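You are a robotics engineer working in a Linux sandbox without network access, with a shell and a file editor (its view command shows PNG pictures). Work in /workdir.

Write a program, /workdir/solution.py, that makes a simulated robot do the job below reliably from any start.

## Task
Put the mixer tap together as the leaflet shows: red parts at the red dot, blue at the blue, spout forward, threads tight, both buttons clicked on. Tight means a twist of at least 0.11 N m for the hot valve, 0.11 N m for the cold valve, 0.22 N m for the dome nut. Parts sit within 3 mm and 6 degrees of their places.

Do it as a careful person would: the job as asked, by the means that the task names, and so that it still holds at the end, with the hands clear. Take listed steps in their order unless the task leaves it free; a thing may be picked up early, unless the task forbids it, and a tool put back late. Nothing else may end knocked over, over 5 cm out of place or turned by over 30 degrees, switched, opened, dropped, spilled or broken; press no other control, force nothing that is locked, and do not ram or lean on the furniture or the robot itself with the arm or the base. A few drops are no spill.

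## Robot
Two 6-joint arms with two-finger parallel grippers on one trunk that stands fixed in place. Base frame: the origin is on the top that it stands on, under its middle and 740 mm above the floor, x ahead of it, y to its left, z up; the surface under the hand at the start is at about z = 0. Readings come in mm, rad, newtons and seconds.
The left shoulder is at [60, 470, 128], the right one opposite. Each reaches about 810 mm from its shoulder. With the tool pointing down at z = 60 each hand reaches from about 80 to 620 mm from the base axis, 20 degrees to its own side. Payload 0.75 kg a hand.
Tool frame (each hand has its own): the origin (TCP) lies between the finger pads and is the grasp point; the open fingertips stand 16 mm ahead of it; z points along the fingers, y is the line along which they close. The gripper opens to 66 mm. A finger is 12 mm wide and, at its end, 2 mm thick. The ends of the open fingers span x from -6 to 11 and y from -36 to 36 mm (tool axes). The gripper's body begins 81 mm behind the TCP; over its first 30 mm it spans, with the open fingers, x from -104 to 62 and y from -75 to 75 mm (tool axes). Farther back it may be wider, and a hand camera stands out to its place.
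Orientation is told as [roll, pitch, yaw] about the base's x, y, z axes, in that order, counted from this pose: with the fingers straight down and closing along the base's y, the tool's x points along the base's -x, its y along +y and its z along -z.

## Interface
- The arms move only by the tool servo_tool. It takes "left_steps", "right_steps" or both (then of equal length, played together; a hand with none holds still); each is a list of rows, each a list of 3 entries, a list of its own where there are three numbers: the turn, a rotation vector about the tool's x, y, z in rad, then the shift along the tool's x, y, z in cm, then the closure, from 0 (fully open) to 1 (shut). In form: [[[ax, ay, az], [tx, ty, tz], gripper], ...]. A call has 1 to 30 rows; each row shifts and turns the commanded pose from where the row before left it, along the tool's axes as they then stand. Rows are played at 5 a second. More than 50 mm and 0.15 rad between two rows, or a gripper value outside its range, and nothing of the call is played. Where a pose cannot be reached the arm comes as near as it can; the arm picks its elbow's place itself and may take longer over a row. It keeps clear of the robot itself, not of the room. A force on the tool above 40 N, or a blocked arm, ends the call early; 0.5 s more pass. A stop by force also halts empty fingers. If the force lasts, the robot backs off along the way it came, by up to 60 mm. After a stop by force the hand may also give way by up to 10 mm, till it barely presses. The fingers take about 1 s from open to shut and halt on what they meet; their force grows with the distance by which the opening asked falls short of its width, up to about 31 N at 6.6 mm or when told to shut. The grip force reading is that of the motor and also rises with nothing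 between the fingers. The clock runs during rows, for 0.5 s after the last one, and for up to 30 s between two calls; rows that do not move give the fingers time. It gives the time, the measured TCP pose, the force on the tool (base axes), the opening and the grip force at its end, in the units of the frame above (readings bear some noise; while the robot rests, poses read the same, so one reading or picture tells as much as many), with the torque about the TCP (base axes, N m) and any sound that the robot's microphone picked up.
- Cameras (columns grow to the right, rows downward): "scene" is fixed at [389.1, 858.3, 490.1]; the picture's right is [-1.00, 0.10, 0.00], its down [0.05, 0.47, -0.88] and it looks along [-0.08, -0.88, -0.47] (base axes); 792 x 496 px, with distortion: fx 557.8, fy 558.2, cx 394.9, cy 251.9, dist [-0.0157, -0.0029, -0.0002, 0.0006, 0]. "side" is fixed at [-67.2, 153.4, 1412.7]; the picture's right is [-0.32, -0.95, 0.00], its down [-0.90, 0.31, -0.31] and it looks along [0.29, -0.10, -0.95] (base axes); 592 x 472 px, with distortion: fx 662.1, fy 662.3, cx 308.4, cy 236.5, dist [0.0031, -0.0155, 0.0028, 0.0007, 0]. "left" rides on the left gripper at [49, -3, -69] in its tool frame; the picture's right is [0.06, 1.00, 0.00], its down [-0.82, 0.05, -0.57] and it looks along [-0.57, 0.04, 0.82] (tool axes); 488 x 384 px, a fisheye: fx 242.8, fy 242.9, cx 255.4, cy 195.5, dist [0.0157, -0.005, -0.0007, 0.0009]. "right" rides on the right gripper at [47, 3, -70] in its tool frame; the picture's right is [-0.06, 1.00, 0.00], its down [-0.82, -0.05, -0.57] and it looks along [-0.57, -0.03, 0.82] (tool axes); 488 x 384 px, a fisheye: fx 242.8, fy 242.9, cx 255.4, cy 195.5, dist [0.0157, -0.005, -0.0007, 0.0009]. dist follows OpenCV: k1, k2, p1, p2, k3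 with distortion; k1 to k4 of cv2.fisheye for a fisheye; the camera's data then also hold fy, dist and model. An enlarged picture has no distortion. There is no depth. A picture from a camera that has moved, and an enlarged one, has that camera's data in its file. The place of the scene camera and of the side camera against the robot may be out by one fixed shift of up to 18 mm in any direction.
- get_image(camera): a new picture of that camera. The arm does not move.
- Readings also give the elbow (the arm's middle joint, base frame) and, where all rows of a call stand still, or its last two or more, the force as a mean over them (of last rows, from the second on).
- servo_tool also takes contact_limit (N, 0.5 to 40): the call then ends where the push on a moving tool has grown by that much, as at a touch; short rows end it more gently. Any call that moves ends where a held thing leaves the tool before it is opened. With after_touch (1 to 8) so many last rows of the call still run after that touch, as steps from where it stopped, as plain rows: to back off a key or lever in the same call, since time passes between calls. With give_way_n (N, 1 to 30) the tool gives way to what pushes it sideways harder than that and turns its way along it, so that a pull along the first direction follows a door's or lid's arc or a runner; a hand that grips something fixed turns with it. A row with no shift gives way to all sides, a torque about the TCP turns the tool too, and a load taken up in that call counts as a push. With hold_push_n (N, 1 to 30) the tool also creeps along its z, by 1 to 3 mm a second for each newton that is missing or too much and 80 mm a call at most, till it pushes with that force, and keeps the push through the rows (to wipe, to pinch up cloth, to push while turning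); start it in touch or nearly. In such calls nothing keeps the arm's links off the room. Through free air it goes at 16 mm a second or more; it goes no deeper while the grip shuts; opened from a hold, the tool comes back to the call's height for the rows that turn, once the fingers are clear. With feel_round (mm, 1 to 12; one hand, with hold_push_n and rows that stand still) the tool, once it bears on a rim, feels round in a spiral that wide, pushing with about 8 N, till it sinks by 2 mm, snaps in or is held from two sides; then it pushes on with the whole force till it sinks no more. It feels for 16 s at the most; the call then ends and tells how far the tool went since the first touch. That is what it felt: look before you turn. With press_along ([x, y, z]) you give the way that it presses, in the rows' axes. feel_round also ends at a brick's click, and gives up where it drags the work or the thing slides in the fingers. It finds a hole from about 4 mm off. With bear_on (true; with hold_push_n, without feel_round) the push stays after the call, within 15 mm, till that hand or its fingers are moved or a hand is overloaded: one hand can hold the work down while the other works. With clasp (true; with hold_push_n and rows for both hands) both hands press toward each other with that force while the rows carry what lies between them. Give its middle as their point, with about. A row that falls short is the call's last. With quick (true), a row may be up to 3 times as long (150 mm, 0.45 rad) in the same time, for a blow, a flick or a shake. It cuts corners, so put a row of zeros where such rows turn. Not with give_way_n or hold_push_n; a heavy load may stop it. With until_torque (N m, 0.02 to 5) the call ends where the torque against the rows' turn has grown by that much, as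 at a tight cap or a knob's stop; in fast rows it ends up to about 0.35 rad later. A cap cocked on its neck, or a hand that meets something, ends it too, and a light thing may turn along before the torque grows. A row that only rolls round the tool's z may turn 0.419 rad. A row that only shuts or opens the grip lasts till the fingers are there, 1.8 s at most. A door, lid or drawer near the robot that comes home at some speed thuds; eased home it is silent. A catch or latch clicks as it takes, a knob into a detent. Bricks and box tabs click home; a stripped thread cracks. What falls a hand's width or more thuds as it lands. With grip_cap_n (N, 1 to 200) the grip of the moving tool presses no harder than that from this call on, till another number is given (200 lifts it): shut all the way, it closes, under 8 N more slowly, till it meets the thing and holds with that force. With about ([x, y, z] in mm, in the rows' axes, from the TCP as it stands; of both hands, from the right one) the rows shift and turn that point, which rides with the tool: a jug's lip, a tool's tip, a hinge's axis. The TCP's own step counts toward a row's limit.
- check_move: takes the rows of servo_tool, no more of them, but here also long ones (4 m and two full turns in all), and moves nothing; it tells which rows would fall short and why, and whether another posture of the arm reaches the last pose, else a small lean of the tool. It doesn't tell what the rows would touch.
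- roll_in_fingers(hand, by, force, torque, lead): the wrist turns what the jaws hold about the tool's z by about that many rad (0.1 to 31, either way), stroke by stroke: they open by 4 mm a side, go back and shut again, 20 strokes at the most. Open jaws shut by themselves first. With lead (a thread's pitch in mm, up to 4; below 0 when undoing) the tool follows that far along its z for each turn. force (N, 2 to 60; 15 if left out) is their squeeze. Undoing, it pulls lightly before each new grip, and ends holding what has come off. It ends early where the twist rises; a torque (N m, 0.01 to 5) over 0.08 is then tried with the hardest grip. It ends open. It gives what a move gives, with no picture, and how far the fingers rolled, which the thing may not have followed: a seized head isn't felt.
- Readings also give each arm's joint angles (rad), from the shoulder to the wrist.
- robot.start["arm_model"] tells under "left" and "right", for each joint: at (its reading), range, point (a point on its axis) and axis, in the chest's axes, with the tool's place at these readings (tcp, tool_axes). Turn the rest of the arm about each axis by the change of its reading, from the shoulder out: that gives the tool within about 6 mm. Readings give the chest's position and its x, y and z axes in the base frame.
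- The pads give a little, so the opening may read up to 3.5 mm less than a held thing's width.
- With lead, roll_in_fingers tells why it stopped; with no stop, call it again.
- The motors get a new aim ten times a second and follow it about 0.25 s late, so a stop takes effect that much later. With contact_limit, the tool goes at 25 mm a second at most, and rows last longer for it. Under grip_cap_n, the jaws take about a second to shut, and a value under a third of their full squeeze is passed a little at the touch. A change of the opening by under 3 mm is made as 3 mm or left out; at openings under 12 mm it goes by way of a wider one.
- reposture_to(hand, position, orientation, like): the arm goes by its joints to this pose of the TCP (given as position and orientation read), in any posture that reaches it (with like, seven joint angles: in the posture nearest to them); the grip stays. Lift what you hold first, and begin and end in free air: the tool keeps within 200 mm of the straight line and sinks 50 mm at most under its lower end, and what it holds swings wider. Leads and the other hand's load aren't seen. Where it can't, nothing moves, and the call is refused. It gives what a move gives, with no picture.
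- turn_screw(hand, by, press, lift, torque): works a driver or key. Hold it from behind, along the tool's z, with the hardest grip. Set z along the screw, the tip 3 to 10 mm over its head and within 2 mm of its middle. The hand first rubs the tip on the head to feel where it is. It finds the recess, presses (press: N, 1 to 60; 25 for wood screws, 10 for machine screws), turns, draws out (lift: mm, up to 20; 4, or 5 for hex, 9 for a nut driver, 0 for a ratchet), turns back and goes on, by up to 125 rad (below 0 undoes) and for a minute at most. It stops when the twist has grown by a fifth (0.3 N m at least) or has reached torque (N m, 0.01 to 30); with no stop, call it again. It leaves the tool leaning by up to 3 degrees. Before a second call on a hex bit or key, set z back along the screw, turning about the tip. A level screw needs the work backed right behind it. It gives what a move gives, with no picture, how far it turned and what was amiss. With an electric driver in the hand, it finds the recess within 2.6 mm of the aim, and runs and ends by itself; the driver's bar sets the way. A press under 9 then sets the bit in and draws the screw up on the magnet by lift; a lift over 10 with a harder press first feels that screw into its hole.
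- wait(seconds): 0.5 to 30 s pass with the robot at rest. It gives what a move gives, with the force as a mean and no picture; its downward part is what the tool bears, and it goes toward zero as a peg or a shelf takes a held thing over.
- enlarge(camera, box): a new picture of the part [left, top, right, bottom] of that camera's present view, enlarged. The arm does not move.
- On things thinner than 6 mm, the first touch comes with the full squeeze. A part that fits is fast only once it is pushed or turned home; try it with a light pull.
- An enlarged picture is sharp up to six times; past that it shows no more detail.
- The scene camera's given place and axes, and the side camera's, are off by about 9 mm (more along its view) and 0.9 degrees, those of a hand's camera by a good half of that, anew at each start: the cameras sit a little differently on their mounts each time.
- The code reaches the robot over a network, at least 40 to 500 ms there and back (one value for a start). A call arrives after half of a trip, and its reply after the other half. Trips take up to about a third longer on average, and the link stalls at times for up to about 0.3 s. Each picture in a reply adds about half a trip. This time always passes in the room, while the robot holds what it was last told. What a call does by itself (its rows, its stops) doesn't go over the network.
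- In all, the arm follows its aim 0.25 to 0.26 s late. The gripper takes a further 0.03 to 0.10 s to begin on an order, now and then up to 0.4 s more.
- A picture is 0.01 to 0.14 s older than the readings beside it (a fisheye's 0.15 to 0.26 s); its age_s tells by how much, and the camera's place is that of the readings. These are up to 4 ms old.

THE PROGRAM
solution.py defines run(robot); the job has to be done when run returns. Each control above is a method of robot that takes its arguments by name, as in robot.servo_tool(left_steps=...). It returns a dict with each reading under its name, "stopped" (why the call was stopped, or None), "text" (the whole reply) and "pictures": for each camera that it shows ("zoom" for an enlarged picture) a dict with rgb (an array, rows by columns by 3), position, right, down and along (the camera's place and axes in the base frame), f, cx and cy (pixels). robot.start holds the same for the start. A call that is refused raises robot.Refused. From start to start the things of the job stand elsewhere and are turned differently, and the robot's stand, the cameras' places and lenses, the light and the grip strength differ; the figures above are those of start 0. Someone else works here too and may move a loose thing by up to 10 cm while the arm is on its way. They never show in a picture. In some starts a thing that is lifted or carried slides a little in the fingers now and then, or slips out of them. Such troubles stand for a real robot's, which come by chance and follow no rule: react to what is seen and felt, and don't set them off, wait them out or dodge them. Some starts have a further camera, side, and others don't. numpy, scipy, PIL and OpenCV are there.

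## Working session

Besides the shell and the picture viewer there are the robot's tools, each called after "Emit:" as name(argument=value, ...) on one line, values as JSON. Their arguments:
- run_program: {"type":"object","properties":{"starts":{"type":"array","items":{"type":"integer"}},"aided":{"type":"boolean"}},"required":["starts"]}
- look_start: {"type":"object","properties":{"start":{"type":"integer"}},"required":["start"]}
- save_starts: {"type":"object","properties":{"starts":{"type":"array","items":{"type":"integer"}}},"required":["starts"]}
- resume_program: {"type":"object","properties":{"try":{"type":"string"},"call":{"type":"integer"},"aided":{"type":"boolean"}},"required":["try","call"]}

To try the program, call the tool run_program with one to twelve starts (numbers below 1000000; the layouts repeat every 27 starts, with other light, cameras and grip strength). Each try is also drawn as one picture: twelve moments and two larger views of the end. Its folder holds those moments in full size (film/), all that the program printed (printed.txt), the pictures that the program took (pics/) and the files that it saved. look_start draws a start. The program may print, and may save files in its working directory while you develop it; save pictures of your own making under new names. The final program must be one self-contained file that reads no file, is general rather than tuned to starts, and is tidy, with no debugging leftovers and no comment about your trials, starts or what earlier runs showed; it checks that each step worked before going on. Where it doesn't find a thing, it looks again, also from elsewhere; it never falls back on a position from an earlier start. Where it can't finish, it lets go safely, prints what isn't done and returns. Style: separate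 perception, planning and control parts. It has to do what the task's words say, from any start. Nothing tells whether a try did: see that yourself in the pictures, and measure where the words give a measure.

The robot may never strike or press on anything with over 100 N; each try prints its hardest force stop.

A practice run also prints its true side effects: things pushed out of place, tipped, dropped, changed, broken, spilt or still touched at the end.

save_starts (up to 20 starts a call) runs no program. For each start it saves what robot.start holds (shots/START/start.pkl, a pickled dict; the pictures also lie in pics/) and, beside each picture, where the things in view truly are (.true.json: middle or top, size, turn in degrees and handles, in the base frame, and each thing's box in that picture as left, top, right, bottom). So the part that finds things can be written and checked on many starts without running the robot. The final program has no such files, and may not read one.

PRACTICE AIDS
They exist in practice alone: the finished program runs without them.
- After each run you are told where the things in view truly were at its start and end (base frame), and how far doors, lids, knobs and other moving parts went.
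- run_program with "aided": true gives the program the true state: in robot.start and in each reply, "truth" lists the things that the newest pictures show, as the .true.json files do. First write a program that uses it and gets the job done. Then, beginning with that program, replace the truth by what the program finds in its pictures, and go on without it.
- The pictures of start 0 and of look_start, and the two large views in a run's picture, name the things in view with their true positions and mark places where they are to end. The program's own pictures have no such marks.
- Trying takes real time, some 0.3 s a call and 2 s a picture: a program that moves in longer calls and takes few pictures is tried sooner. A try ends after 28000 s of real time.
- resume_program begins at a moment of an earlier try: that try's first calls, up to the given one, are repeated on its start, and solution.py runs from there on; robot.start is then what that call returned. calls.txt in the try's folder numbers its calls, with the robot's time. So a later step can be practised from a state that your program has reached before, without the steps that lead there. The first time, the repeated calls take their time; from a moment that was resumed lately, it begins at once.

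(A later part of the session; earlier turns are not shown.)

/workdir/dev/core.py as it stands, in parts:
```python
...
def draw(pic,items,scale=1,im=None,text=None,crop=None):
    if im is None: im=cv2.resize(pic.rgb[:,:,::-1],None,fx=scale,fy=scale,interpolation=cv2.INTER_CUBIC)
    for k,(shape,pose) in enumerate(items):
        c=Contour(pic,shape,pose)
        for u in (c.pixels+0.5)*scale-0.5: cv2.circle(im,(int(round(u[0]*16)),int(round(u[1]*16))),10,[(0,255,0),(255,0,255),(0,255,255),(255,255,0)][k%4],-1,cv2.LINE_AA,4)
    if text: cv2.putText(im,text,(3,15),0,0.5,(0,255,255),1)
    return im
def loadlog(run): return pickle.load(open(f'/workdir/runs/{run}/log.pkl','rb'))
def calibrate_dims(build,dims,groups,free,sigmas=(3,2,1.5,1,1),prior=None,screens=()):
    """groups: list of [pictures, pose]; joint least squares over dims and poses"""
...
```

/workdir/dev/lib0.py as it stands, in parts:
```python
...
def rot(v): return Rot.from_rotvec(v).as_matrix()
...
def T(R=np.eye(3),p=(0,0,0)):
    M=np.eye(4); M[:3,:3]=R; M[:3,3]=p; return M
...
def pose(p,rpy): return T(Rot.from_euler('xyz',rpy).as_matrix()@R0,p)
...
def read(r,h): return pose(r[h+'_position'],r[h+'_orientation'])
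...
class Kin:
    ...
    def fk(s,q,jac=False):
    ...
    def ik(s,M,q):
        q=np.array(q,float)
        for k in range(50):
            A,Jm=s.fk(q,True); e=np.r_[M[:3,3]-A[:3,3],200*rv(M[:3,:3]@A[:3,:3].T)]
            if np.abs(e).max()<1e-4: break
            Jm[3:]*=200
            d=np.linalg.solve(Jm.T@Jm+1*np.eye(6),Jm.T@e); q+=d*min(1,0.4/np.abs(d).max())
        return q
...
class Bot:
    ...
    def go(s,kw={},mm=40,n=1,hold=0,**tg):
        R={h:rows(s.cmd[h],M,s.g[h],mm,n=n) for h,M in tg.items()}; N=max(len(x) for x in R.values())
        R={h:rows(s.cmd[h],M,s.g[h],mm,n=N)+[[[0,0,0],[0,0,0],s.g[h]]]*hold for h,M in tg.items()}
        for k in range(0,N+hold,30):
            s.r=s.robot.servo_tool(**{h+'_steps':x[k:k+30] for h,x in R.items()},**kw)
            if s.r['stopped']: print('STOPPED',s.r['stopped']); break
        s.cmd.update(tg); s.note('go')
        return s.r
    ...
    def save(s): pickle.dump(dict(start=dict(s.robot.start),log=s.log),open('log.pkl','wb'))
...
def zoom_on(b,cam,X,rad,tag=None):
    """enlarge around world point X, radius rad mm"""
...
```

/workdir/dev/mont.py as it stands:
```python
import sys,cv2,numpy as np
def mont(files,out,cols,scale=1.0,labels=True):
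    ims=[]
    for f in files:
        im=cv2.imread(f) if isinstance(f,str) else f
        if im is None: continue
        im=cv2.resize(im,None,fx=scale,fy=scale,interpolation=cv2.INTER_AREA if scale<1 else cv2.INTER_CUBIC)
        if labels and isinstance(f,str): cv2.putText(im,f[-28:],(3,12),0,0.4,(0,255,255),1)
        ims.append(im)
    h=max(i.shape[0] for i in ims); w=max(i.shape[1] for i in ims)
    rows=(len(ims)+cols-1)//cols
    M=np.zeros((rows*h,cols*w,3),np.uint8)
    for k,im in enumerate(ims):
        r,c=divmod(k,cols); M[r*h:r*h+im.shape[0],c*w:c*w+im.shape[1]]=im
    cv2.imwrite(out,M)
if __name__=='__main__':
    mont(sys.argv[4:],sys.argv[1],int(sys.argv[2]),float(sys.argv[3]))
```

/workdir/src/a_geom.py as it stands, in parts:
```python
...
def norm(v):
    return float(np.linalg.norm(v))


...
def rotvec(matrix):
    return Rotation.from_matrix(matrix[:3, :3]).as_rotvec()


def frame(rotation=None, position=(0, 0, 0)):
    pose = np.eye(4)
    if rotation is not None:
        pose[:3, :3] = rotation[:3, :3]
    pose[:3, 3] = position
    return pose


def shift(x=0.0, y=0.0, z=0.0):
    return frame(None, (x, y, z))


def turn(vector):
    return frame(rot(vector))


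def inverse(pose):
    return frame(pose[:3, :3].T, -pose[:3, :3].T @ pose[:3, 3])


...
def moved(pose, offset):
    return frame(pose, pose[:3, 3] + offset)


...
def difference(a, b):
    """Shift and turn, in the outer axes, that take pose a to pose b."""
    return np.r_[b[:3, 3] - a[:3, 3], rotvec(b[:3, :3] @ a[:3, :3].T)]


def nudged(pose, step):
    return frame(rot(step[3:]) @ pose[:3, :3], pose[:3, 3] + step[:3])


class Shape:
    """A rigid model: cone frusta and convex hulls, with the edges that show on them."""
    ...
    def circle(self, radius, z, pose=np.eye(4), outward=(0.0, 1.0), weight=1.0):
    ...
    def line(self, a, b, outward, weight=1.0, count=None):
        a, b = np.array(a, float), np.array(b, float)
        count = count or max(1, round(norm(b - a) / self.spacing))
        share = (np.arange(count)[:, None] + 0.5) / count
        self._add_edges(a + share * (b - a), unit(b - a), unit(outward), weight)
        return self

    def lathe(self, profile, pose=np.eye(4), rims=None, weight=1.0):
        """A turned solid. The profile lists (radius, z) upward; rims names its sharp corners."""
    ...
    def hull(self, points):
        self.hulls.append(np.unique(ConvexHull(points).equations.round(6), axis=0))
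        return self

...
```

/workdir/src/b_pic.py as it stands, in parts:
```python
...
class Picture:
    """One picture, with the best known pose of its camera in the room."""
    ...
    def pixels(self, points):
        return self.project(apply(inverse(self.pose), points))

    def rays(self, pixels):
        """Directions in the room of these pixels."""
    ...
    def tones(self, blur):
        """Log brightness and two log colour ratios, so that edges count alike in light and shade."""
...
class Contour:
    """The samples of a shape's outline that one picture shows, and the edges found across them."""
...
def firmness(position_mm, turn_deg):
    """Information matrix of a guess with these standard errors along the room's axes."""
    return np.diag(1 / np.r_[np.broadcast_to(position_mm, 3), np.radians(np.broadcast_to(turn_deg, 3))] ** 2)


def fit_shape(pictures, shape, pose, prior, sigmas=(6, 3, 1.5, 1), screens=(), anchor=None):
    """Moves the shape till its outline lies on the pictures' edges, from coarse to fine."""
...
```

View /workdir/tmp/m1.png

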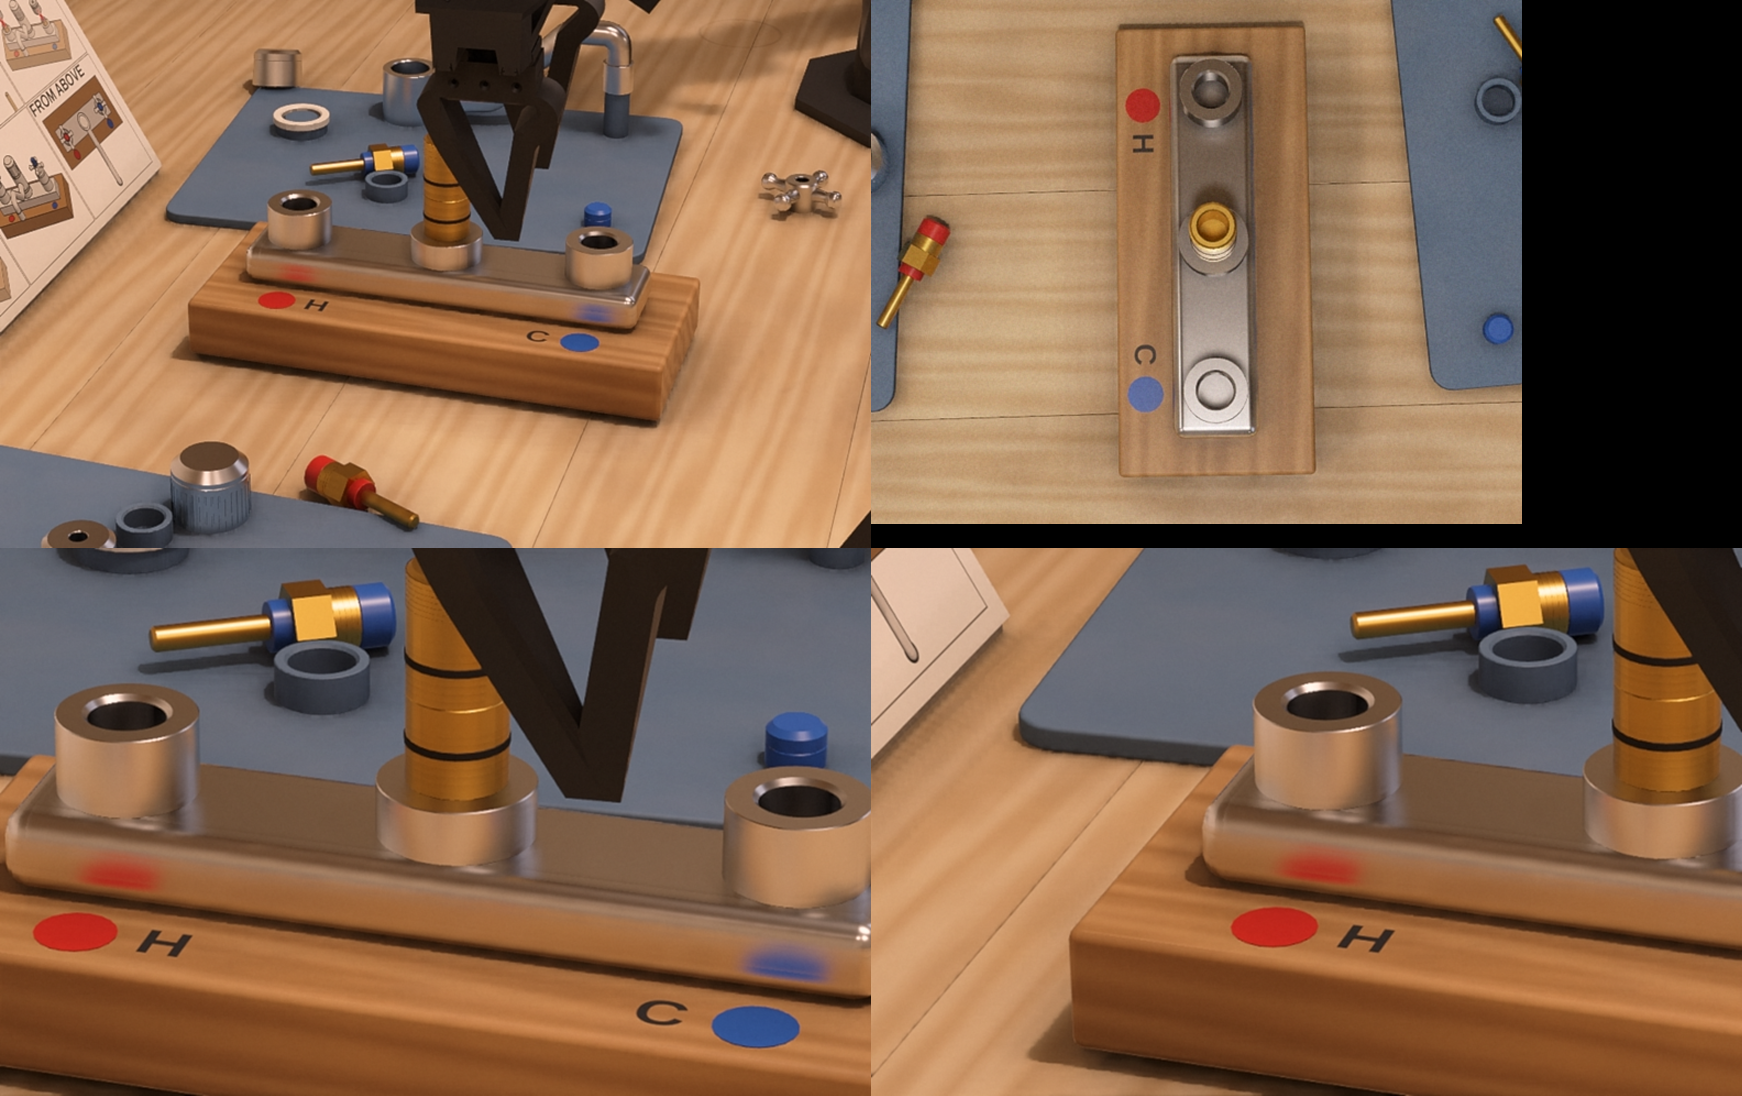

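```bash
cd /workdir; cat >> src/b_pic.py <<'E'


DIRECTIONS = 8


def direction_maps(tones):
    """For each of eight edge directions, how strongly such an edge shows near each pixel."""
    gx, gy = cv2.Sobel(tones, cv2.CV_32F, 1, 0, scale=0.125), cv2.Sobel(tones, cv2.CV_32F, 0, 1, scale=0.125)
    add = np.ones((1, 3), np.float32)
    xx, yy, xy = (cv2.transform(product, add) for product in (gx * gx, gy * gy, gx * gy))
    energy = np.hypot(xx - yy, 2 * xy) + 1e-9
    strength = energy / (energy + 0.035 ** 2)
    maps = []
    for angle in np.arange(DIRECTIONS) * 2 * np.pi / DIRECTIONS:
        agreement = 0.5 + ((xx - yy) * np.float32(np.cos(angle)) + 2 * xy * np.float32(np.sin(angle))) / (2 * energy)
        agreement *= agreement
        agreement *= agreement
        maps.append(cv2.GaussianBlur(strength * agreement * agreement, (0, 0), 0.8))
    maps = np.array(maps)
    return maps - 0.7 * maps.mean(0)


def slide(maps, pixels, normals, weights, reach, most=150):
    """Scores of a set of edge samples for every shift within reach."""
    pick = np.linspace(0, len(pixels) - 1, min(most, len(pixels))).astype(int)
    bins = np.round(np.arctan2(normals[pick, 1], normals[pick, 0]) * DIRECTIONS / np.pi).astype(int) % DIRECTIONS
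    size = 2 * reach + 1
    scores = np.zeros((size, size), np.float32)
    for k, (x, y), weight in zip(bins, np.round(pixels[pick]).astype(int) - reach, weights[pick].astype(np.float32)):
        left, top = max(-x, 0), max(-y, 0)
        window = maps[k, y + top:max(y + size, 0), x + left:max(x + size, 0)]
        scores[top:top + window.shape[0], left:left + window.shape[1]] += weight * window
    return scores / (weights[pick].sum() + 1e-9)


def peaks(scores, count, apart):
    """The highest separate maxima of a map, as (value, [x, y])."""
    tops = cv2.dilate(scores, np.ones((2 * apart + 1, 2 * apart + 1), np.uint8))
    rows, columns = np.nonzero((scores >= tops) & (scores > 0))
    order = np.argsort(-scores[rows, columns])[:count]
    return [(float(scores[rows[k], columns[k]]), np.array([columns[k], rows[k]], float)) for k in order]


def swings(picture, shape, pose, reach, count=3, screens=(), shrink=2):
    """Poses, swung about the camera by up to reach pixels, at which the outline meets most edges."""
    contour = Contour(picture, shape, pose, screens)
    if len(contour.points) < 10:
        return []
    small = cv2.resize(picture.tones(0.7), None, fx=1 / shrink, fy=1 / shrink, interpolation=cv2.INTER_AREA)
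    reach = int(reach / shrink) + 1
    scores = slide(direction_maps(small), (contour.pixels + 0.5) / shrink - 0.5, contour.normals,
                   contour.weights, reach, 300)
    middle, eye = contour.pixels.mean(0), shift(*picture.pose[:3, 3])
    poses = []
    for _, place in peaks(scores, count, 2):
        before, after = picture.rays([middle, middle + (place - reach) * shrink])
        poses.append(eye @ turn(np.cross(before, after)) @ inverse(eye) @ pose)
    return poses
E
cat > tmp/b2.py <<'E'
import sys; sys.path.insert(0,'dev')
from core import *
import time
def body(d):
    S=Shape(2.5)
    rect=lambda a,b:[(-a,-b),(a,-b),(a,b),(-a,b)]
    for s in(-1,1):
        S.line((-130,s*d['by'],d['ez']),(130,s*d['by'],d['ez']),(0,s,1),0.5,60); S.line((s*d['bx'],-52,d['ez']),(s*d['bx'],52,d['ez']),(s,0,1),0.5,24)
        S.circle(d['dr'],d['dz'],shift(s*d['dx'],d['dy']),weight=1.5)
        P=shift(s*90)
        S.lathe([(d['pr'],d['bz']),(d['pr'],d['pz'])],P,[1]); S.circle(d['pc'],d['pz'],P); S.circle(d['pb'],d['pz']-d['pd'],P,(-1,4))
    S.hull([(x,y,z) for x,y in rect(139,59) for z in(0,d['dz']-0.5)])
    S.hull([(x,y,z) for x,y in rect(112,22) for z in(30,d['bz']-0.5)])
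    S.lathe([(d['cr'],d['bz']),(d['cr'],d['cz'])],rims=[1])
    S.lathe([(d['r'],d['cz']),(d['r'],d['z']-d['ch']),(d['rt'],d['z'])],rims=[1,2]); S.circle(d['ri'],d['z']); S.circle(d['rb'],d['z']-d['rd'],outward=(-1,4))
    for z in(d['o1'],d['o2']):
        for e in(-1,1): S.circle(d['ro'],z+e*d['ow'],outward=(1,0))
    return S
D=dict(bx=139.5,by=59.5,ez=35,dr=11,dz=35,dx=90,dy=-45,pr=19,bz=55,pz=77,pc=11.5,pb=10,pd=1.5,cr=21,cz=69,r=13.5,z=135,ch=1.2,rt=12.5,ri=10,rb=8.7,rd=1.2,o1=83,o2=104,ro=13.7,ow=1)
if __name__=='__main__':
    L=loadlog('006_start20')['log']; P=[l for l in L if l['kind']=='pic']
    B=frame(rot(EZ*np.radians(179)),(311,5,0)); S=body(D); G=[]; ims=[]
    t=time.time()
    for i,l in enumerate(P):
        if l['tag']=='bodyw':
            pic=Picture(l['pic']); f=max((fit_shape([pic],S,p,firmness(10,3),(8,5,3,2)) for p in swings(pic,S,B,60,4)),key=lambda f:f.support)
            G.append([[pic],f.pose,i,f.score]); ims.append(draw(pic,[(S,f.pose)],text=f'{i} {f.score:.2f}'))
    print(time.time()-t)
    pickle.dump([g[1:] for g in G],open('tmp/g.pkl','wb'))
    mont(ims[:15],'tmp/m1.png',5,0.8)
E
python3 tmp/b2.py
```

```text
2.1504390239715576
```

View /workdir/tmp/m1.png

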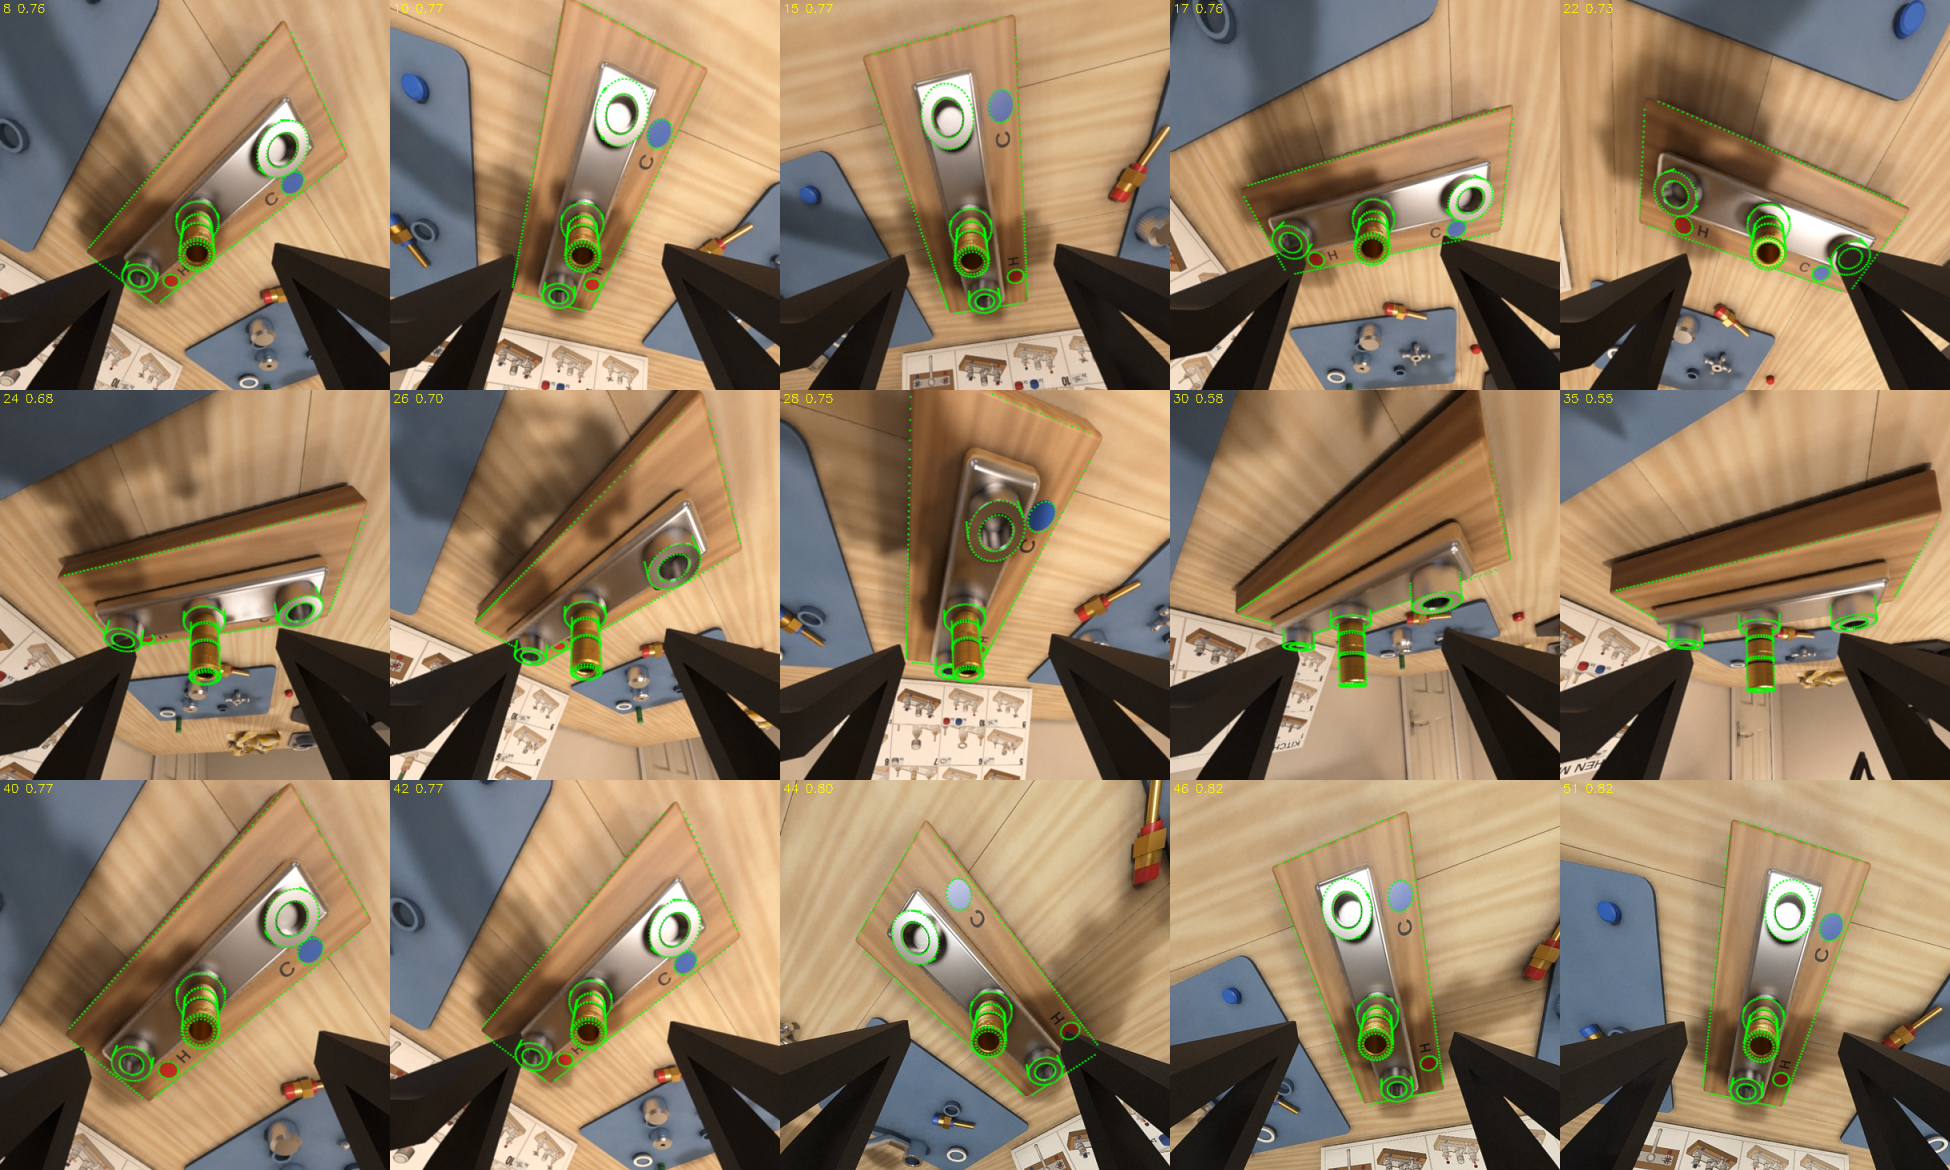

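```bash
cd /workdir; cat > tmp/b3.py <<'E'
import sys; sys.path.insert(0,'dev'); sys.path.insert(0,'tmp')
from core import *
from b2 import body,D
L=loadlog('006_start20')['log']; P=[l for l in L if l['kind']=='pic']
G=[]
for pose,i,sc in pickle.load(open('tmp/g.pkl','rb')):
    pics=[Picture(P[i]['pic'])]; k=i+1
    while k<len(P) and P[k]['tag']=='bodyz': pics.append(Picture(P[k]['pic'])); k+=1
    for p in pics: p.pose=pics[0].told
    G.append([pics,pose,i])
free=[k for k in D if k not in('z','bz','ow')]+['ow']
D=calibrate_dims(body,D,G,free,(4,3,2,2,1.5,1.5,1,1,0.7,0.7))
S=body(D)
B=frame(rot(EZ*np.radians(179)),(311,5,0))
for pics,pose,i in G:
    C=B@inverse(pose)@pics[0].told   # true camera
    d=inverse(pics[0].told)@C
    fe=Picture(P[i-1]['pic']); fe.pose=pics[0].told; f=fit_shape([fe],S,pose,firmness(10,3),(2,1,0.7)); e=inverse(fe.pose)@pose@inverse(f.pose)@fe.pose
    w=difference(pics[0].told,C)
    print(i,P[i]['cam'][0],np.array(P[i]['r'][P[i]['cam']+'_joint angles'])[[0,1,3,4,5,6]],'world',w[:3],np.degrees(w[3:]),'fish',e[:3,3],np.degrees(rotvec(e)))
pickle.dump([(g[1],g[2]) for g in G],open('tmp/g2.pkl','wb'))
mont([draw(p,[(S,G[1][1])],1.3) for p in G[1][0][1:]]+[draw(p,[(S,G[8][1])],1.3) for p in G[8][0][1:]],'tmp/m1.png',3,1)
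E
python3 tmp/b3.py
```

```text
score [0.65 0.65 0.67 0.62 0.6  0.65 0.59 0.65 0.54 0.46 0.67 0.65 0.76 0.73 0.74 0.65 0.69 0.75 0.68 0.72 0.71 0.65 0.67 0.77 0.75]
{'bx': '139.81±0.06', 'by': '59.79±0.03', 'ez': '35.55±0.11', 'dr': '10.84±0.02', 'dz': '37.51±0.08', 'dx': '90.07±0.04', 'dy': '-43.03±0.04', 'pr': '18.91±0.02', 'pz': '81.32±0.05', 'pc': '11.85±0.02', 'pb': '10.00±1.83', 'pd': '1.50±1.83', 'cr': '20.78±0.03', 'cz': '74.33±0.06', 'r': '13.25±0.02', 'ch': '0.87±0.06', 'rt': '11.89±0.02', 'ri': '9.38±0.03', 'rb': '8.70±1.83', 'rd': '1.20±1.83', 'o1': '85.45±0.06', 'o2': '108.41±0.06', 'ro': '13.63±0.02', 'ow': '0.00±0.02'}
8 r [ 1.1   0.57  0.77 -0.    1.8   0.2 ] world [-6.31  4.96  0.32] [ 0.43 -3.14 -2.42] fish [ 0.1  -0.16  0.03] [-0.11  0.04  0.08]
10 r [ 1.12  0.61  0.7  -0.    1.83  0.72] world [-6.94  5.01 -0.05] [ 0.44 -3.08 -2.53] fish [-0.13  0.74 -0.15] [ 0.03  0.19 -0.07]
15 r [ 1.14  0.73  0.48 -0.    1.93  1.24] world [-7.85  6.45 -0.24] [ 0.32 -3.02 -2.75] fish [-0.06  0.43 -0.43] [-0.04 -0.01 -0.03]
17 r [ 1.07  0.61  0.73 -0.01  1.82 -0.33] world [-5.01  4.67  1.83] [ 0.39 -3.11 -2.38] fish [ 0.96 -0.78  0.57] [-0.33 -0.07  0.03]
22 r [ 1.04  0.67  0.6  -0.    1.88 -0.96] world [-4.58  5.27  3.3 ] [ 0.44 -2.87 -2.63] fish [ 0.48 -0.36  0.28] [-0.17 -0.04  0.01]
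24 r [ 0.95  0.09  1.64  0.2   1.06 -0.52] world [-3.59  0.54  0.75] [ 0.71 -2.19 -1.68] fish [-0.    0.34 -0.33] [-0.04  0.06 -0.04]
26 r [ 1.17  0.06  1.68 -0.12  1.02  0.31] world [-6.24  1.83  0.83] [ 1.72 -2.37 -1.07] fish [ 0.63 -0.   -0.65] [-0.11 -0.11 -0.05]
28 r [ 1.36  0.25  1.41 -0.37  1.29  1.13] world [-9.2   4.39  1.05] [ 2.02 -2.71 -0.89] fish [-0.47 -0.04 -0.94] [-0.1   0.23  0.03]
30 r [ 1.28 -0.16  2.26 -0.77  0.4   1.  ] world [-10.44   3.16   0.14] [ 2.12 -0.74  0.76] fish [ 1.   -3.34 -1.18] [-1.17 -0.09 -0.09]
35 r [ 0.87 -0.17  2.26  0.81  0.43 -1.07] world [-4.25 -4.3  -6.35] [ 1.74 -1.62 -0.94] fish [2.68 3.34 0.88] [ 0.78 -0.38 -0.27]
40 r [ 1.11  0.59  0.45 -0.01  2.09  0.21] world [-7.31  5.24 -0.01] [ 0.65 -2.95 -3.07] fish [-1.57 -0.74  1.26] [-0.23  0.37  0.18]
42 r [ 1.1   0.59  0.74 -0.01  1.81  0.2 ] world [-6.81  4.89  0.34] [ 0.51 -3.22 -2.41] fish [0.42 0.54 0.08] [ 0.03 -0.05  0.03]
44 l [ 1.09  0.52  0.86 -0.    1.76  0.19] world [-2.07 -2.1   3.  ] [-2.04  1.83  3.04] fish [ 0.31  0.28 -0.15] [-0.04  0.02 -0.04]
46 l [ 1.11  0.57  0.78 -0.    1.8   0.71] world [-0.54 -1.26  3.9 ] [-2.26  1.73  3.02] fish [ 0.17  0.11 -0.12] [-0.08  0.09  0.  ]
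51 l [ 1.13  0.65  0.62 -0.    1.87  1.23] world [0.13 0.23 5.09] [-2.31  1.4   3.02] fish [-0.24  0.31  0.07] [-0.04  0.16 -0.01]
53 l [ 1.06  0.56  0.82 -0.    1.78 -0.34] world [-3.11 -1.66  2.37] [-1.78  1.82  3.04] fish [-0.01  0.32  0.19] [-0.02  0.08  0.05]
58 l [ 1.03  0.6   0.72 -0.    1.82 -0.98] world [-4.95 -0.8   1.6 ] [-1.53  1.6   2.98] fish [-0.31 -0.21 -0.08] [-0.14  0.15 -0.04]
60 l [ 1.02  0.76  0.42 -0.01  1.96 -1.58] world [-5.26  1.4   1.26] [-1.36  1.32  2.85] fish [-0.21  0.74 -0.15] [ 0.03  0.14 -0.03]
62 l [ 0.94  0.07  1.68  0.2   1.06 -0.54] world [-3.32 -1.56  3.22] [-2.42  2.76  3.26] fish [ 0.51 -0.28 -0.53] [-0.19 -0.03 -0.01]
64 l [ 1.16  0.03  1.72 -0.12  1.01  0.3 ] world [-3.53 -2.7   4.56] [-2.81  2.81  3.24] fish [ 0.75 -0.85 -0.84] [-0.35 -0.08 -0.15]
66 l [ 1.36  0.22  1.46 -0.37  1.28  1.14] world [-3.14 -1.82  5.06] [-3.15  2.35  2.97] fish [-0.1  -0.55 -0.52] [-0.25  0.12 -0.01]
68 l [ 1.27 -0.19  2.29 -0.78  0.39  1.  ] world [-3.64 -2.29  3.2 ] [-3.41  3.66  2.73] fish [-0.08 -2.41 -1.23] [-0.73  0.13 -0.44]
73 l [ 0.85 -0.2   2.29  0.84  0.43 -1.11] world [-1.69 -1.44  3.27] [-2.76  3.33  3.12] fish [ 0.37 -1.62 -1.05] [-0.55  0.02 -0.05]
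78 l [ 1.1   0.51  0.61 -0.    2.02  0.19] world [-1.27 -0.77  2.76] [-1.93  1.78  2.64] fish [-0.81  1.    0.31] [0.11 0.21 0.15]
80 l [ 1.09  0.52  0.84 -0.    1.77  0.19] world [-1.97 -2.22  3.41] [-2.    1.86  3.05] fish [ 0.35  0.25 -0.14] [-0.05  0.   -0.04]
```

View /workdir/tmp/m1.png

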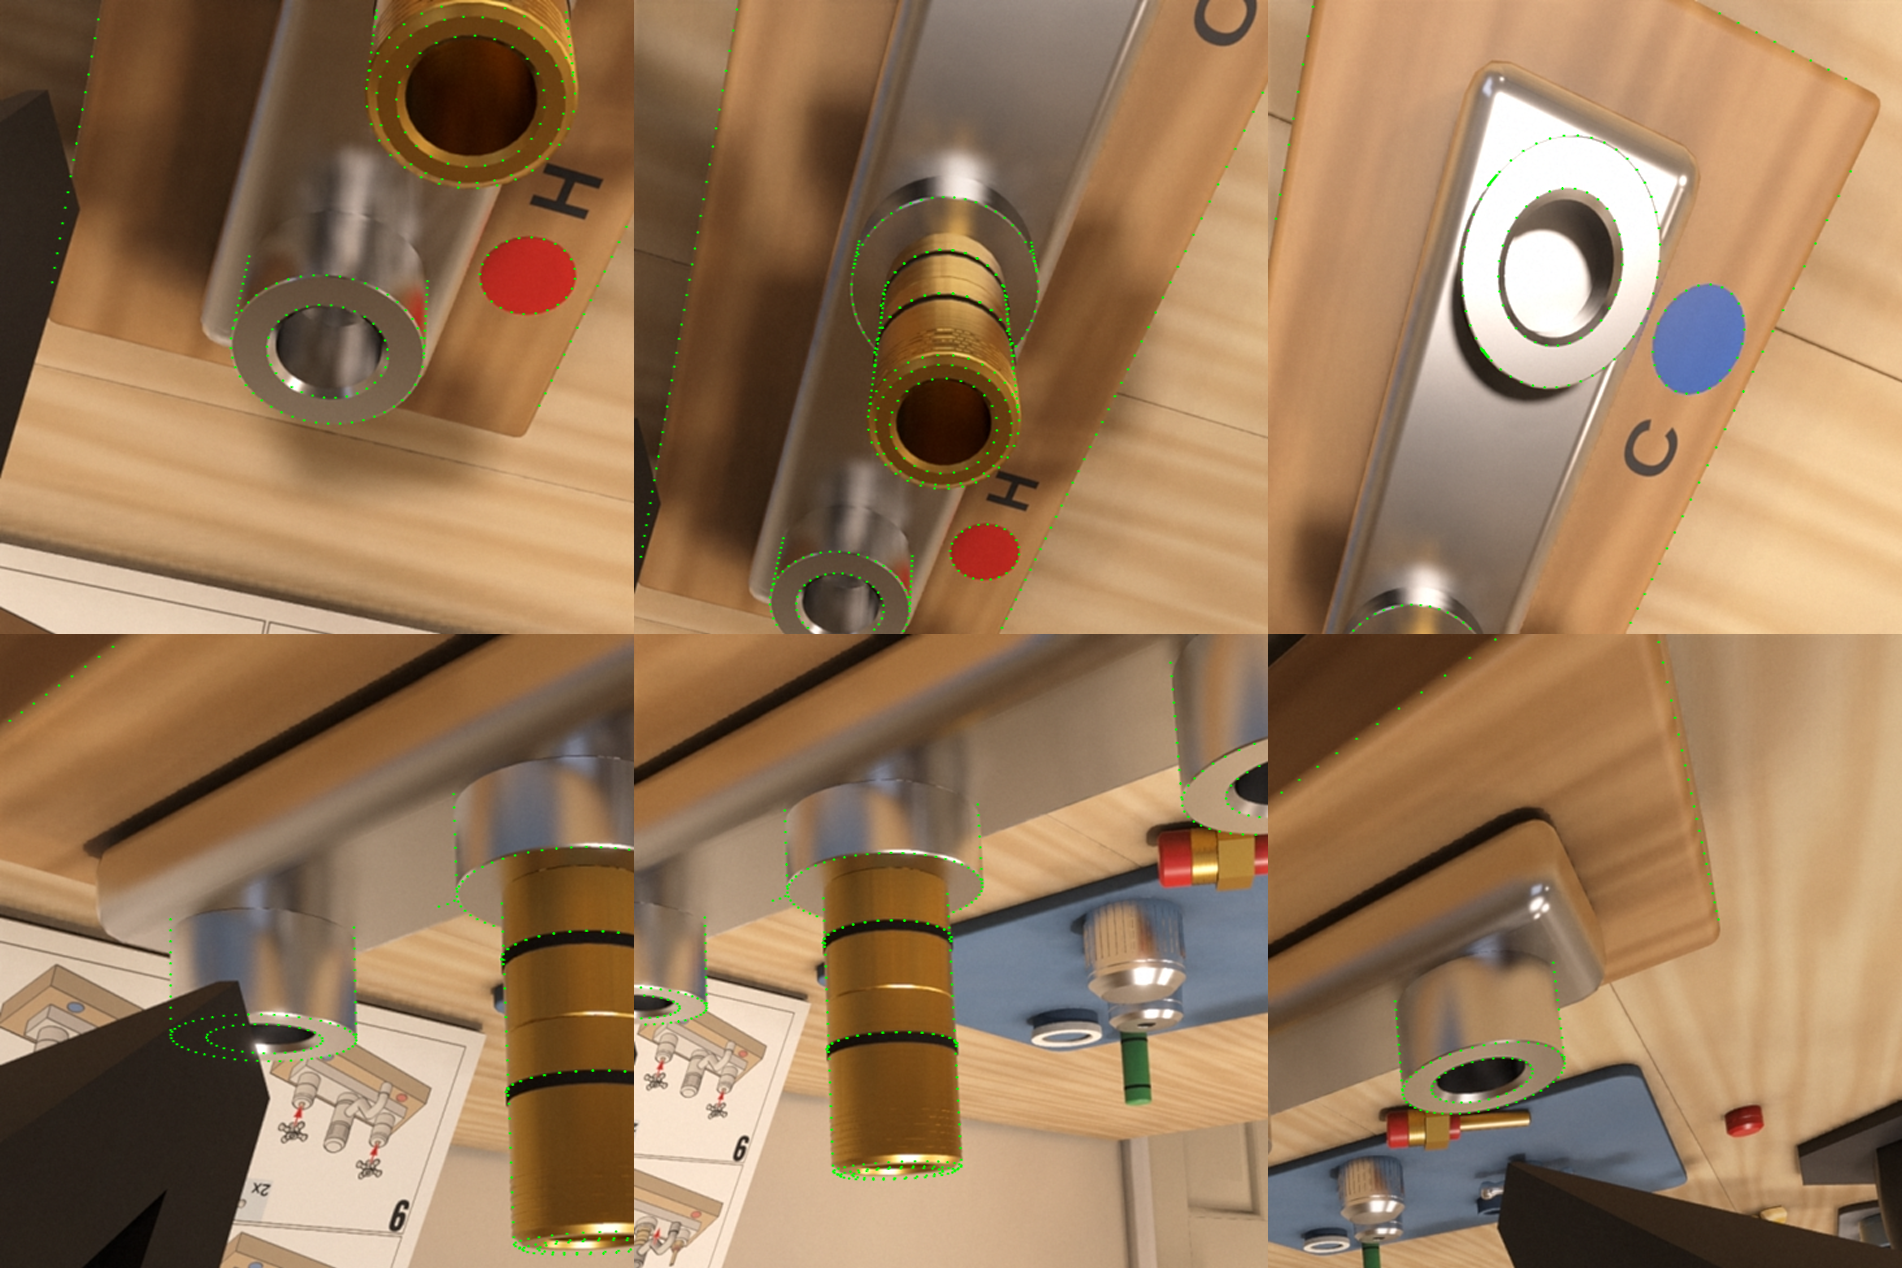

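```bash
cd /workdir; cat > tmp/k1.py <<'E'
import sys; sys.path.insert(0,'dev'); sys.path.insert(0,'tmp')
from core import *
import lib0
from scipy.optimize import least_squares
LL=loadlog('006_start20'); L=LL['log']; P=[l for l in L if l['kind']=='pic']
B=frame(rot(EZ*np.radians(179)),(311,5,0))
G=pickle.load(open('tmp/g2.pkl','rb'))
for h in('right','left'):
    K=lib0.Kin(LL['start'],h); data=[]
    for pose,i in G:
        if P[i]['cam']!=h: continue
        told=Picture(P[i]['pic']).told; C=B@inverse(pose)@told; rd=lib0.read(P[i]['r'],h)
        q=K.ik(rd,np.array(P[i]['r'][h+'_joint angles'])[lib0.J]); data.append((q,rd,inverse(rd)@told,C))
    print(h,'mount',np.array([d[2][:3,3] for d in data]).mean(0),np.array([d[2][:3,3] for d in data]).std(0))
    def grav(q):
        A,Jm=K.fk(q,True); return Jm[2]/300
    models={
     'offsets+mount':(12,lambda x,q,rd:K.fk(q+x[:6]/100)@nudged(np.eye(4),x[6:12]*[1,1,1,.01,.01,.01])),
     'offsets+mount+sag':(16,lambda x,q,rd:K.fk(q+x[:6]/100+np.r_[0,x[12:16],0]/100*grav(q))@nudged(np.eye(4),x[6:12]*[1,1,1,.01,.01,.01])),
     'world+mount':(12,lambda x,q,rd:nudged(rd,x[:6]*[1,1,1,.01,.01,.01])@nudged(np.eye(4),x[6:12]*[1,1,1,.01,.01,.01])),
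     'offsets+mount+world':(18,lambda x,q,rd:nudged(K.fk(q+x[:6]/100),x[12:18]*[1,1,1,.01,.01,.01])@nudged(np.eye(4),x[6:12]*[1,1,1,.01,.01,.01])),
     'offsets+mount+shift':(15,lambda x,q,rd:moved(K.fk(q+x[:6]/100),x[12:15])@nudged(np.eye(4),x[6:12]*[1,1,1,.01,.01,.01])),
    }
    for n,(N,f) in models.items():
        def res(x): return np.array([difference(f(x,q,rd)@m,C)*[1,1,1,200,200,200] for q,rd,m,C in data])
        s=least_squares(lambda x:np.r_[res(x).ravel(),x*0.03],np.zeros(N))
        r=res(s.x); print(n,'rms mm',r[:,:3].std(0),'deg',np.degrees(r[:,3:].std(0)/200)); print('   ',s.x)
E
python3 tmp/k1.py
```

```text
right mount [ 46.88   3.26 -69.56] [0.32 0.32 0.25]
offsets+mount rms mm [0.48 1.02 1.44] deg [0.49 0.3  0.12]
    [ 2.34 -0.09  0.73 -4.02 -3.11  2.81  2.11 -1.7  -3.99  0.68 -1.14  2.81]
offsets+mount+sag rms mm [0.49 0.97 1.37] deg [0.48 0.28 0.15]
    [ 2.33  0.05  0.07 -4.04 -2.78  2.81  1.77 -1.64 -4.18  0.65 -1.3   2.81  0.05 -0.6  -0.97  2.79]
world+mount rms mm [1.19 1.34 2.1 ] deg [0.25 0.37 0.68]
    [ -1.45   6.5   -7.22   0.47  -5.71   2.18   1.18  -1.35 -10.69  -0.58  -0.2    5.99]
offsets+mount+world rms mm [0.35 0.76 1.05] deg [0.44 0.16 0.13]
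    [  1.76  -0.37  -0.56  -4.4   -1.75   2.27   1.48  -2.56 -10.58   0.58  -0.69   2.27  -2.81   3.38 -11.53   0.41   0.25  -0.42]
offsets+mount+shift rms mm [0.33 0.77 1.08] deg [0.44 0.16 0.13]
    [  1.44  -0.51  -0.6   -4.11  -1.77   2.35   1.43  -2.54 -10.78   0.46  -0.72   2.35  -3.72   3.86 -12.51]
left mount [ 47.68  -2.31 -70.57] [0.39 0.49 0.24]
offsets+mount rms mm [0.84 0.59 0.85] deg [0.17 0.1  0.09]
    [-0.54 -1.3   0.62  3.46 -0.97  2.77 -1.62  0.05  0.84  1.14 -0.04 -2.78]
offsets+mount+sag rms mm [0.71 0.54 0.71] deg [0.14 0.15 0.08]
    [-0.55 -1.29  2.8   3.44 -1.21  2.77 -1.81 -0.04  0.56  1.14 -0.09 -2.77  0.12  1.68 -1.7  -0.5 ]
world+mount rms mm [1.04 0.48 0.51] deg [0.22 0.19 0.38]
    [-4.03 -1.71  2.28 -3.69  2.61  0.84 -1.87  1.34 -1.24  0.27  0.39 -4.75]
offsets+mount+world rms mm [0.3  0.29 0.41] deg [0.12 0.05 0.09]
    [-0.55 -0.41 -1.19  2.68 -0.16  2.8  -2.17  0.51 -4.03  0.79  0.18 -2.8  -2.56  0.85 -6.2  -0.59  0.84 -0.22]
offsets+mount+shift rms mm [0.37 0.4  0.59] deg [0.13 0.05 0.1 ]
    [-0.48 -0.47 -1.22  3.45 -0.18  2.81 -2.21  0.06 -4.17  1.11  0.18 -2.81 -0.77  1.87 -6.7 ]
```

```bash
cd /workdir; cat > solution.py <<'E'
import sys; sys.path.insert(0,'/workdir/dev')
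from lib0 import *
def run(robot):
    b=Bot(robot); b.start0=robot.start
    b.go(left=pose([250,300,260],[0,0,0]),right=pose([200,-330,260],[0,0,0]))
    S=robot.start['pictures']['scene']; X=np.array([400,300,170.])
    v=X-S['position']; v/=np.linalg.norm(v); r=np.cross(v,[0,0,1]); r/=np.linalg.norm(r); d=np.cross(v,r)
    for name,R in(('side',np.c_[r,-v,d]),('front',np.c_[-v,-r,d])):
        if np.linalg.det(R)<0: R[:,1]*=-1
        M=T(R,X); print(name,reach(b,'left',M)); b.go(left=M,hold=3)
        zoom_on(b,'scene',X-60*d,170,name); zoom_on(b,'scene',X-20*d,70,name)
        if name=='front':
            b.g['left']=1; b.go(left=M,hold=8); zoom_on(b,'scene',X-20*d,70,name); b.g['left']=0
    b.go(left=pose([250,130,200],[0,0,-0.5]),right=pose([200,-130,200],[0,0,0.5]))
    for g in(0,0.2,0.4,0.6,0.8,1.0):
        b.g={'left':g,'right':g}; b.go(left=b.cmd['left'],right=b.cmd['right'],hold=7)
        for h in('left','right'):
            print(g,b.r[h+'_width'],b.r[h+'_grip_force']); b.pic(h,tag='f'); b.pic(h,[125,120,385,290],tag='fz')
    b.save()
E
```

```text
(no output)
```

Emit:
run_program(starts=[10])

```text
start 10: the program ran to its end; ended at 36 s after 40 calls; force stops 0; side effects: none; picture: runs/008_start10/film.png
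truly, at the start (base frame, mm): tap body middle [351.0, -3.0, 68.0], turned 173.0 degrees; valve shroud middle [464.0, 395.0, 22.0], turned 124.0 degrees; cross handle middle [133.0, 167.0, 10.0], turned 46.0 degrees; glide ring middle [486.0, 313.0, 19.0], turned -89.0 degrees; valve shroud middle [532.0, -478.0, 22.0], turned -159.0 degrees; cross handle middle [245.0, -211.0, 10.0], turned -95.0 degrees; glide ring middle [486.0, -423.0, 19.0], turned -86.0 degrees; check valve middle [348.0, 164.0, 32.0], turned -89.0 degrees; swivel spout middle [348.0, -476.0, 51.0], turned -86.0 degrees; hot valve middle [331.0, 371.0, 19.0], turned -125.0 degrees; hot button middle [276.0, 223.0, 15.0], turned 89.0 degrees; cold valve middle [412.0, -381.0, 19.0], turned 109.0 degrees; cold button middle [234.0, -353.0, 15.0], turned -11.0 degrees; dome nut middle [510.0, 198.0, 25.0], turned -89.0 degrees; drying board middle [382.0, 275.0, 10.0], turned -89.0 degrees; drying board middle [379.0, -394.0, 21.0], turned -86.0 degrees
truly, at the end (base frame, mm): tap body middle [351.0, -3.0, 68.0], turned 173.0 degrees; valve shroud middle [464.0, 395.0, 22.0], turned 124.0 degrees; cross handle middle [133.0, 167.0, 10.0], turned 46.0 degrees; glide ring middle [486.0, 313.0, 19.0], turned -89.0 degrees; valve shroud middle [532.0, -478.0, 22.0], turned -159.0 degrees; cross handle middle [245.0, -211.0, 10.0], turned -95.0 degrees; glide ring middle [486.0, -423.0, 19.0], turned -86.0 degrees; check valve middle [348.0, 164.0, 32.0], turned -89.0 degrees; swivel spout middle [348.0, -476.0, 51.0], turned -86.0 degrees; hot valve middle [331.0, 371.0, 19.0], turned -125.0 degrees; hot button middle [276.0, 223.0, 15.0], turned 89.0 degrees; cold valve middle [412.0,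 -381.0, 19.0], turned 109.0 degrees; cold button middle [234.0, -353.0, 15.0], turned -11.0 degrees; dome nut middle [510.0, 198.0, 25.0], turned -89.0 degrees; drying board middle [382.0, 275.0, 10.0], turned -89.0 degrees; drying board middle [379.0, -394.0, 21.0], turned -86.0 degrees
side True
front True
0 65.5 0.1
0 66.1 0.1
0.2 52.5 0.2
0.2 52.8 0.1
0.4 39.5 0.1
0.4 39.9 0.0
0.6 26.6 0.1
0.6 25.9 0.0
0.8 13.6 0.1
0.8 12.9 0.1
1.0 0.0 25.8
1.0 0.0 25.6
```

```bash
cd /workdir; cat > tmp/f1.py <<'E'
import sys; sys.path.insert(0,'dev')
from core import *
import lib0,glob
run=sorted(glob.glob('runs/*start10'))[-1][5:]; print(run)
L=loadlog(run)['log']; P=[l for l in L if l['kind']=='pic']
def gam(a): return (255*(a/255.)**0.55).astype(np.uint8)
ims=[]
for l in P:
    if l['tag'] in('side','front'):
        p=Picture(l['pic']); M=lib0.read(l['r'],'left'); im=gam(p.rgb[:,:,::-1]).copy()
        k=p.focal[0]/np.linalg.norm(M[:3,3]-p.pose[:3,3]); u=p.pixels(M[:3,3]); print(l['tag'],'px/mm',k,u)
        for x in range(0,im.shape[1],50): cv2.putText(im,str(x),(x,10),0,0.3,(0,255,255)); cv2.line(im,(x,0),(x,4),(0,255,255))
        for y in range(0,im.shape[0],50): cv2.putText(im,str(y),(0,y),0,0.3,(0,255,255))
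        ims.append(im)
ims.append(gam([l for l in P if l['tag']=='f'][0]['pic']['rgb'][:,:,::-1]))
mont(ims,'tmp/m1.png',2,1)
E
python3 tmp/f1.py
```

```text
008_start10
side px/mm 1.4663900338329563 [403.53 338.63]
side px/mm 3.537034153649662 [404.88 323.96]
front px/mm 1.466455983627579 [403.23 338.35]
front px/mm 3.5371932291143233 [404.14 323.27]
front px/mm 3.534205635631551 [403.09 323.71]
```

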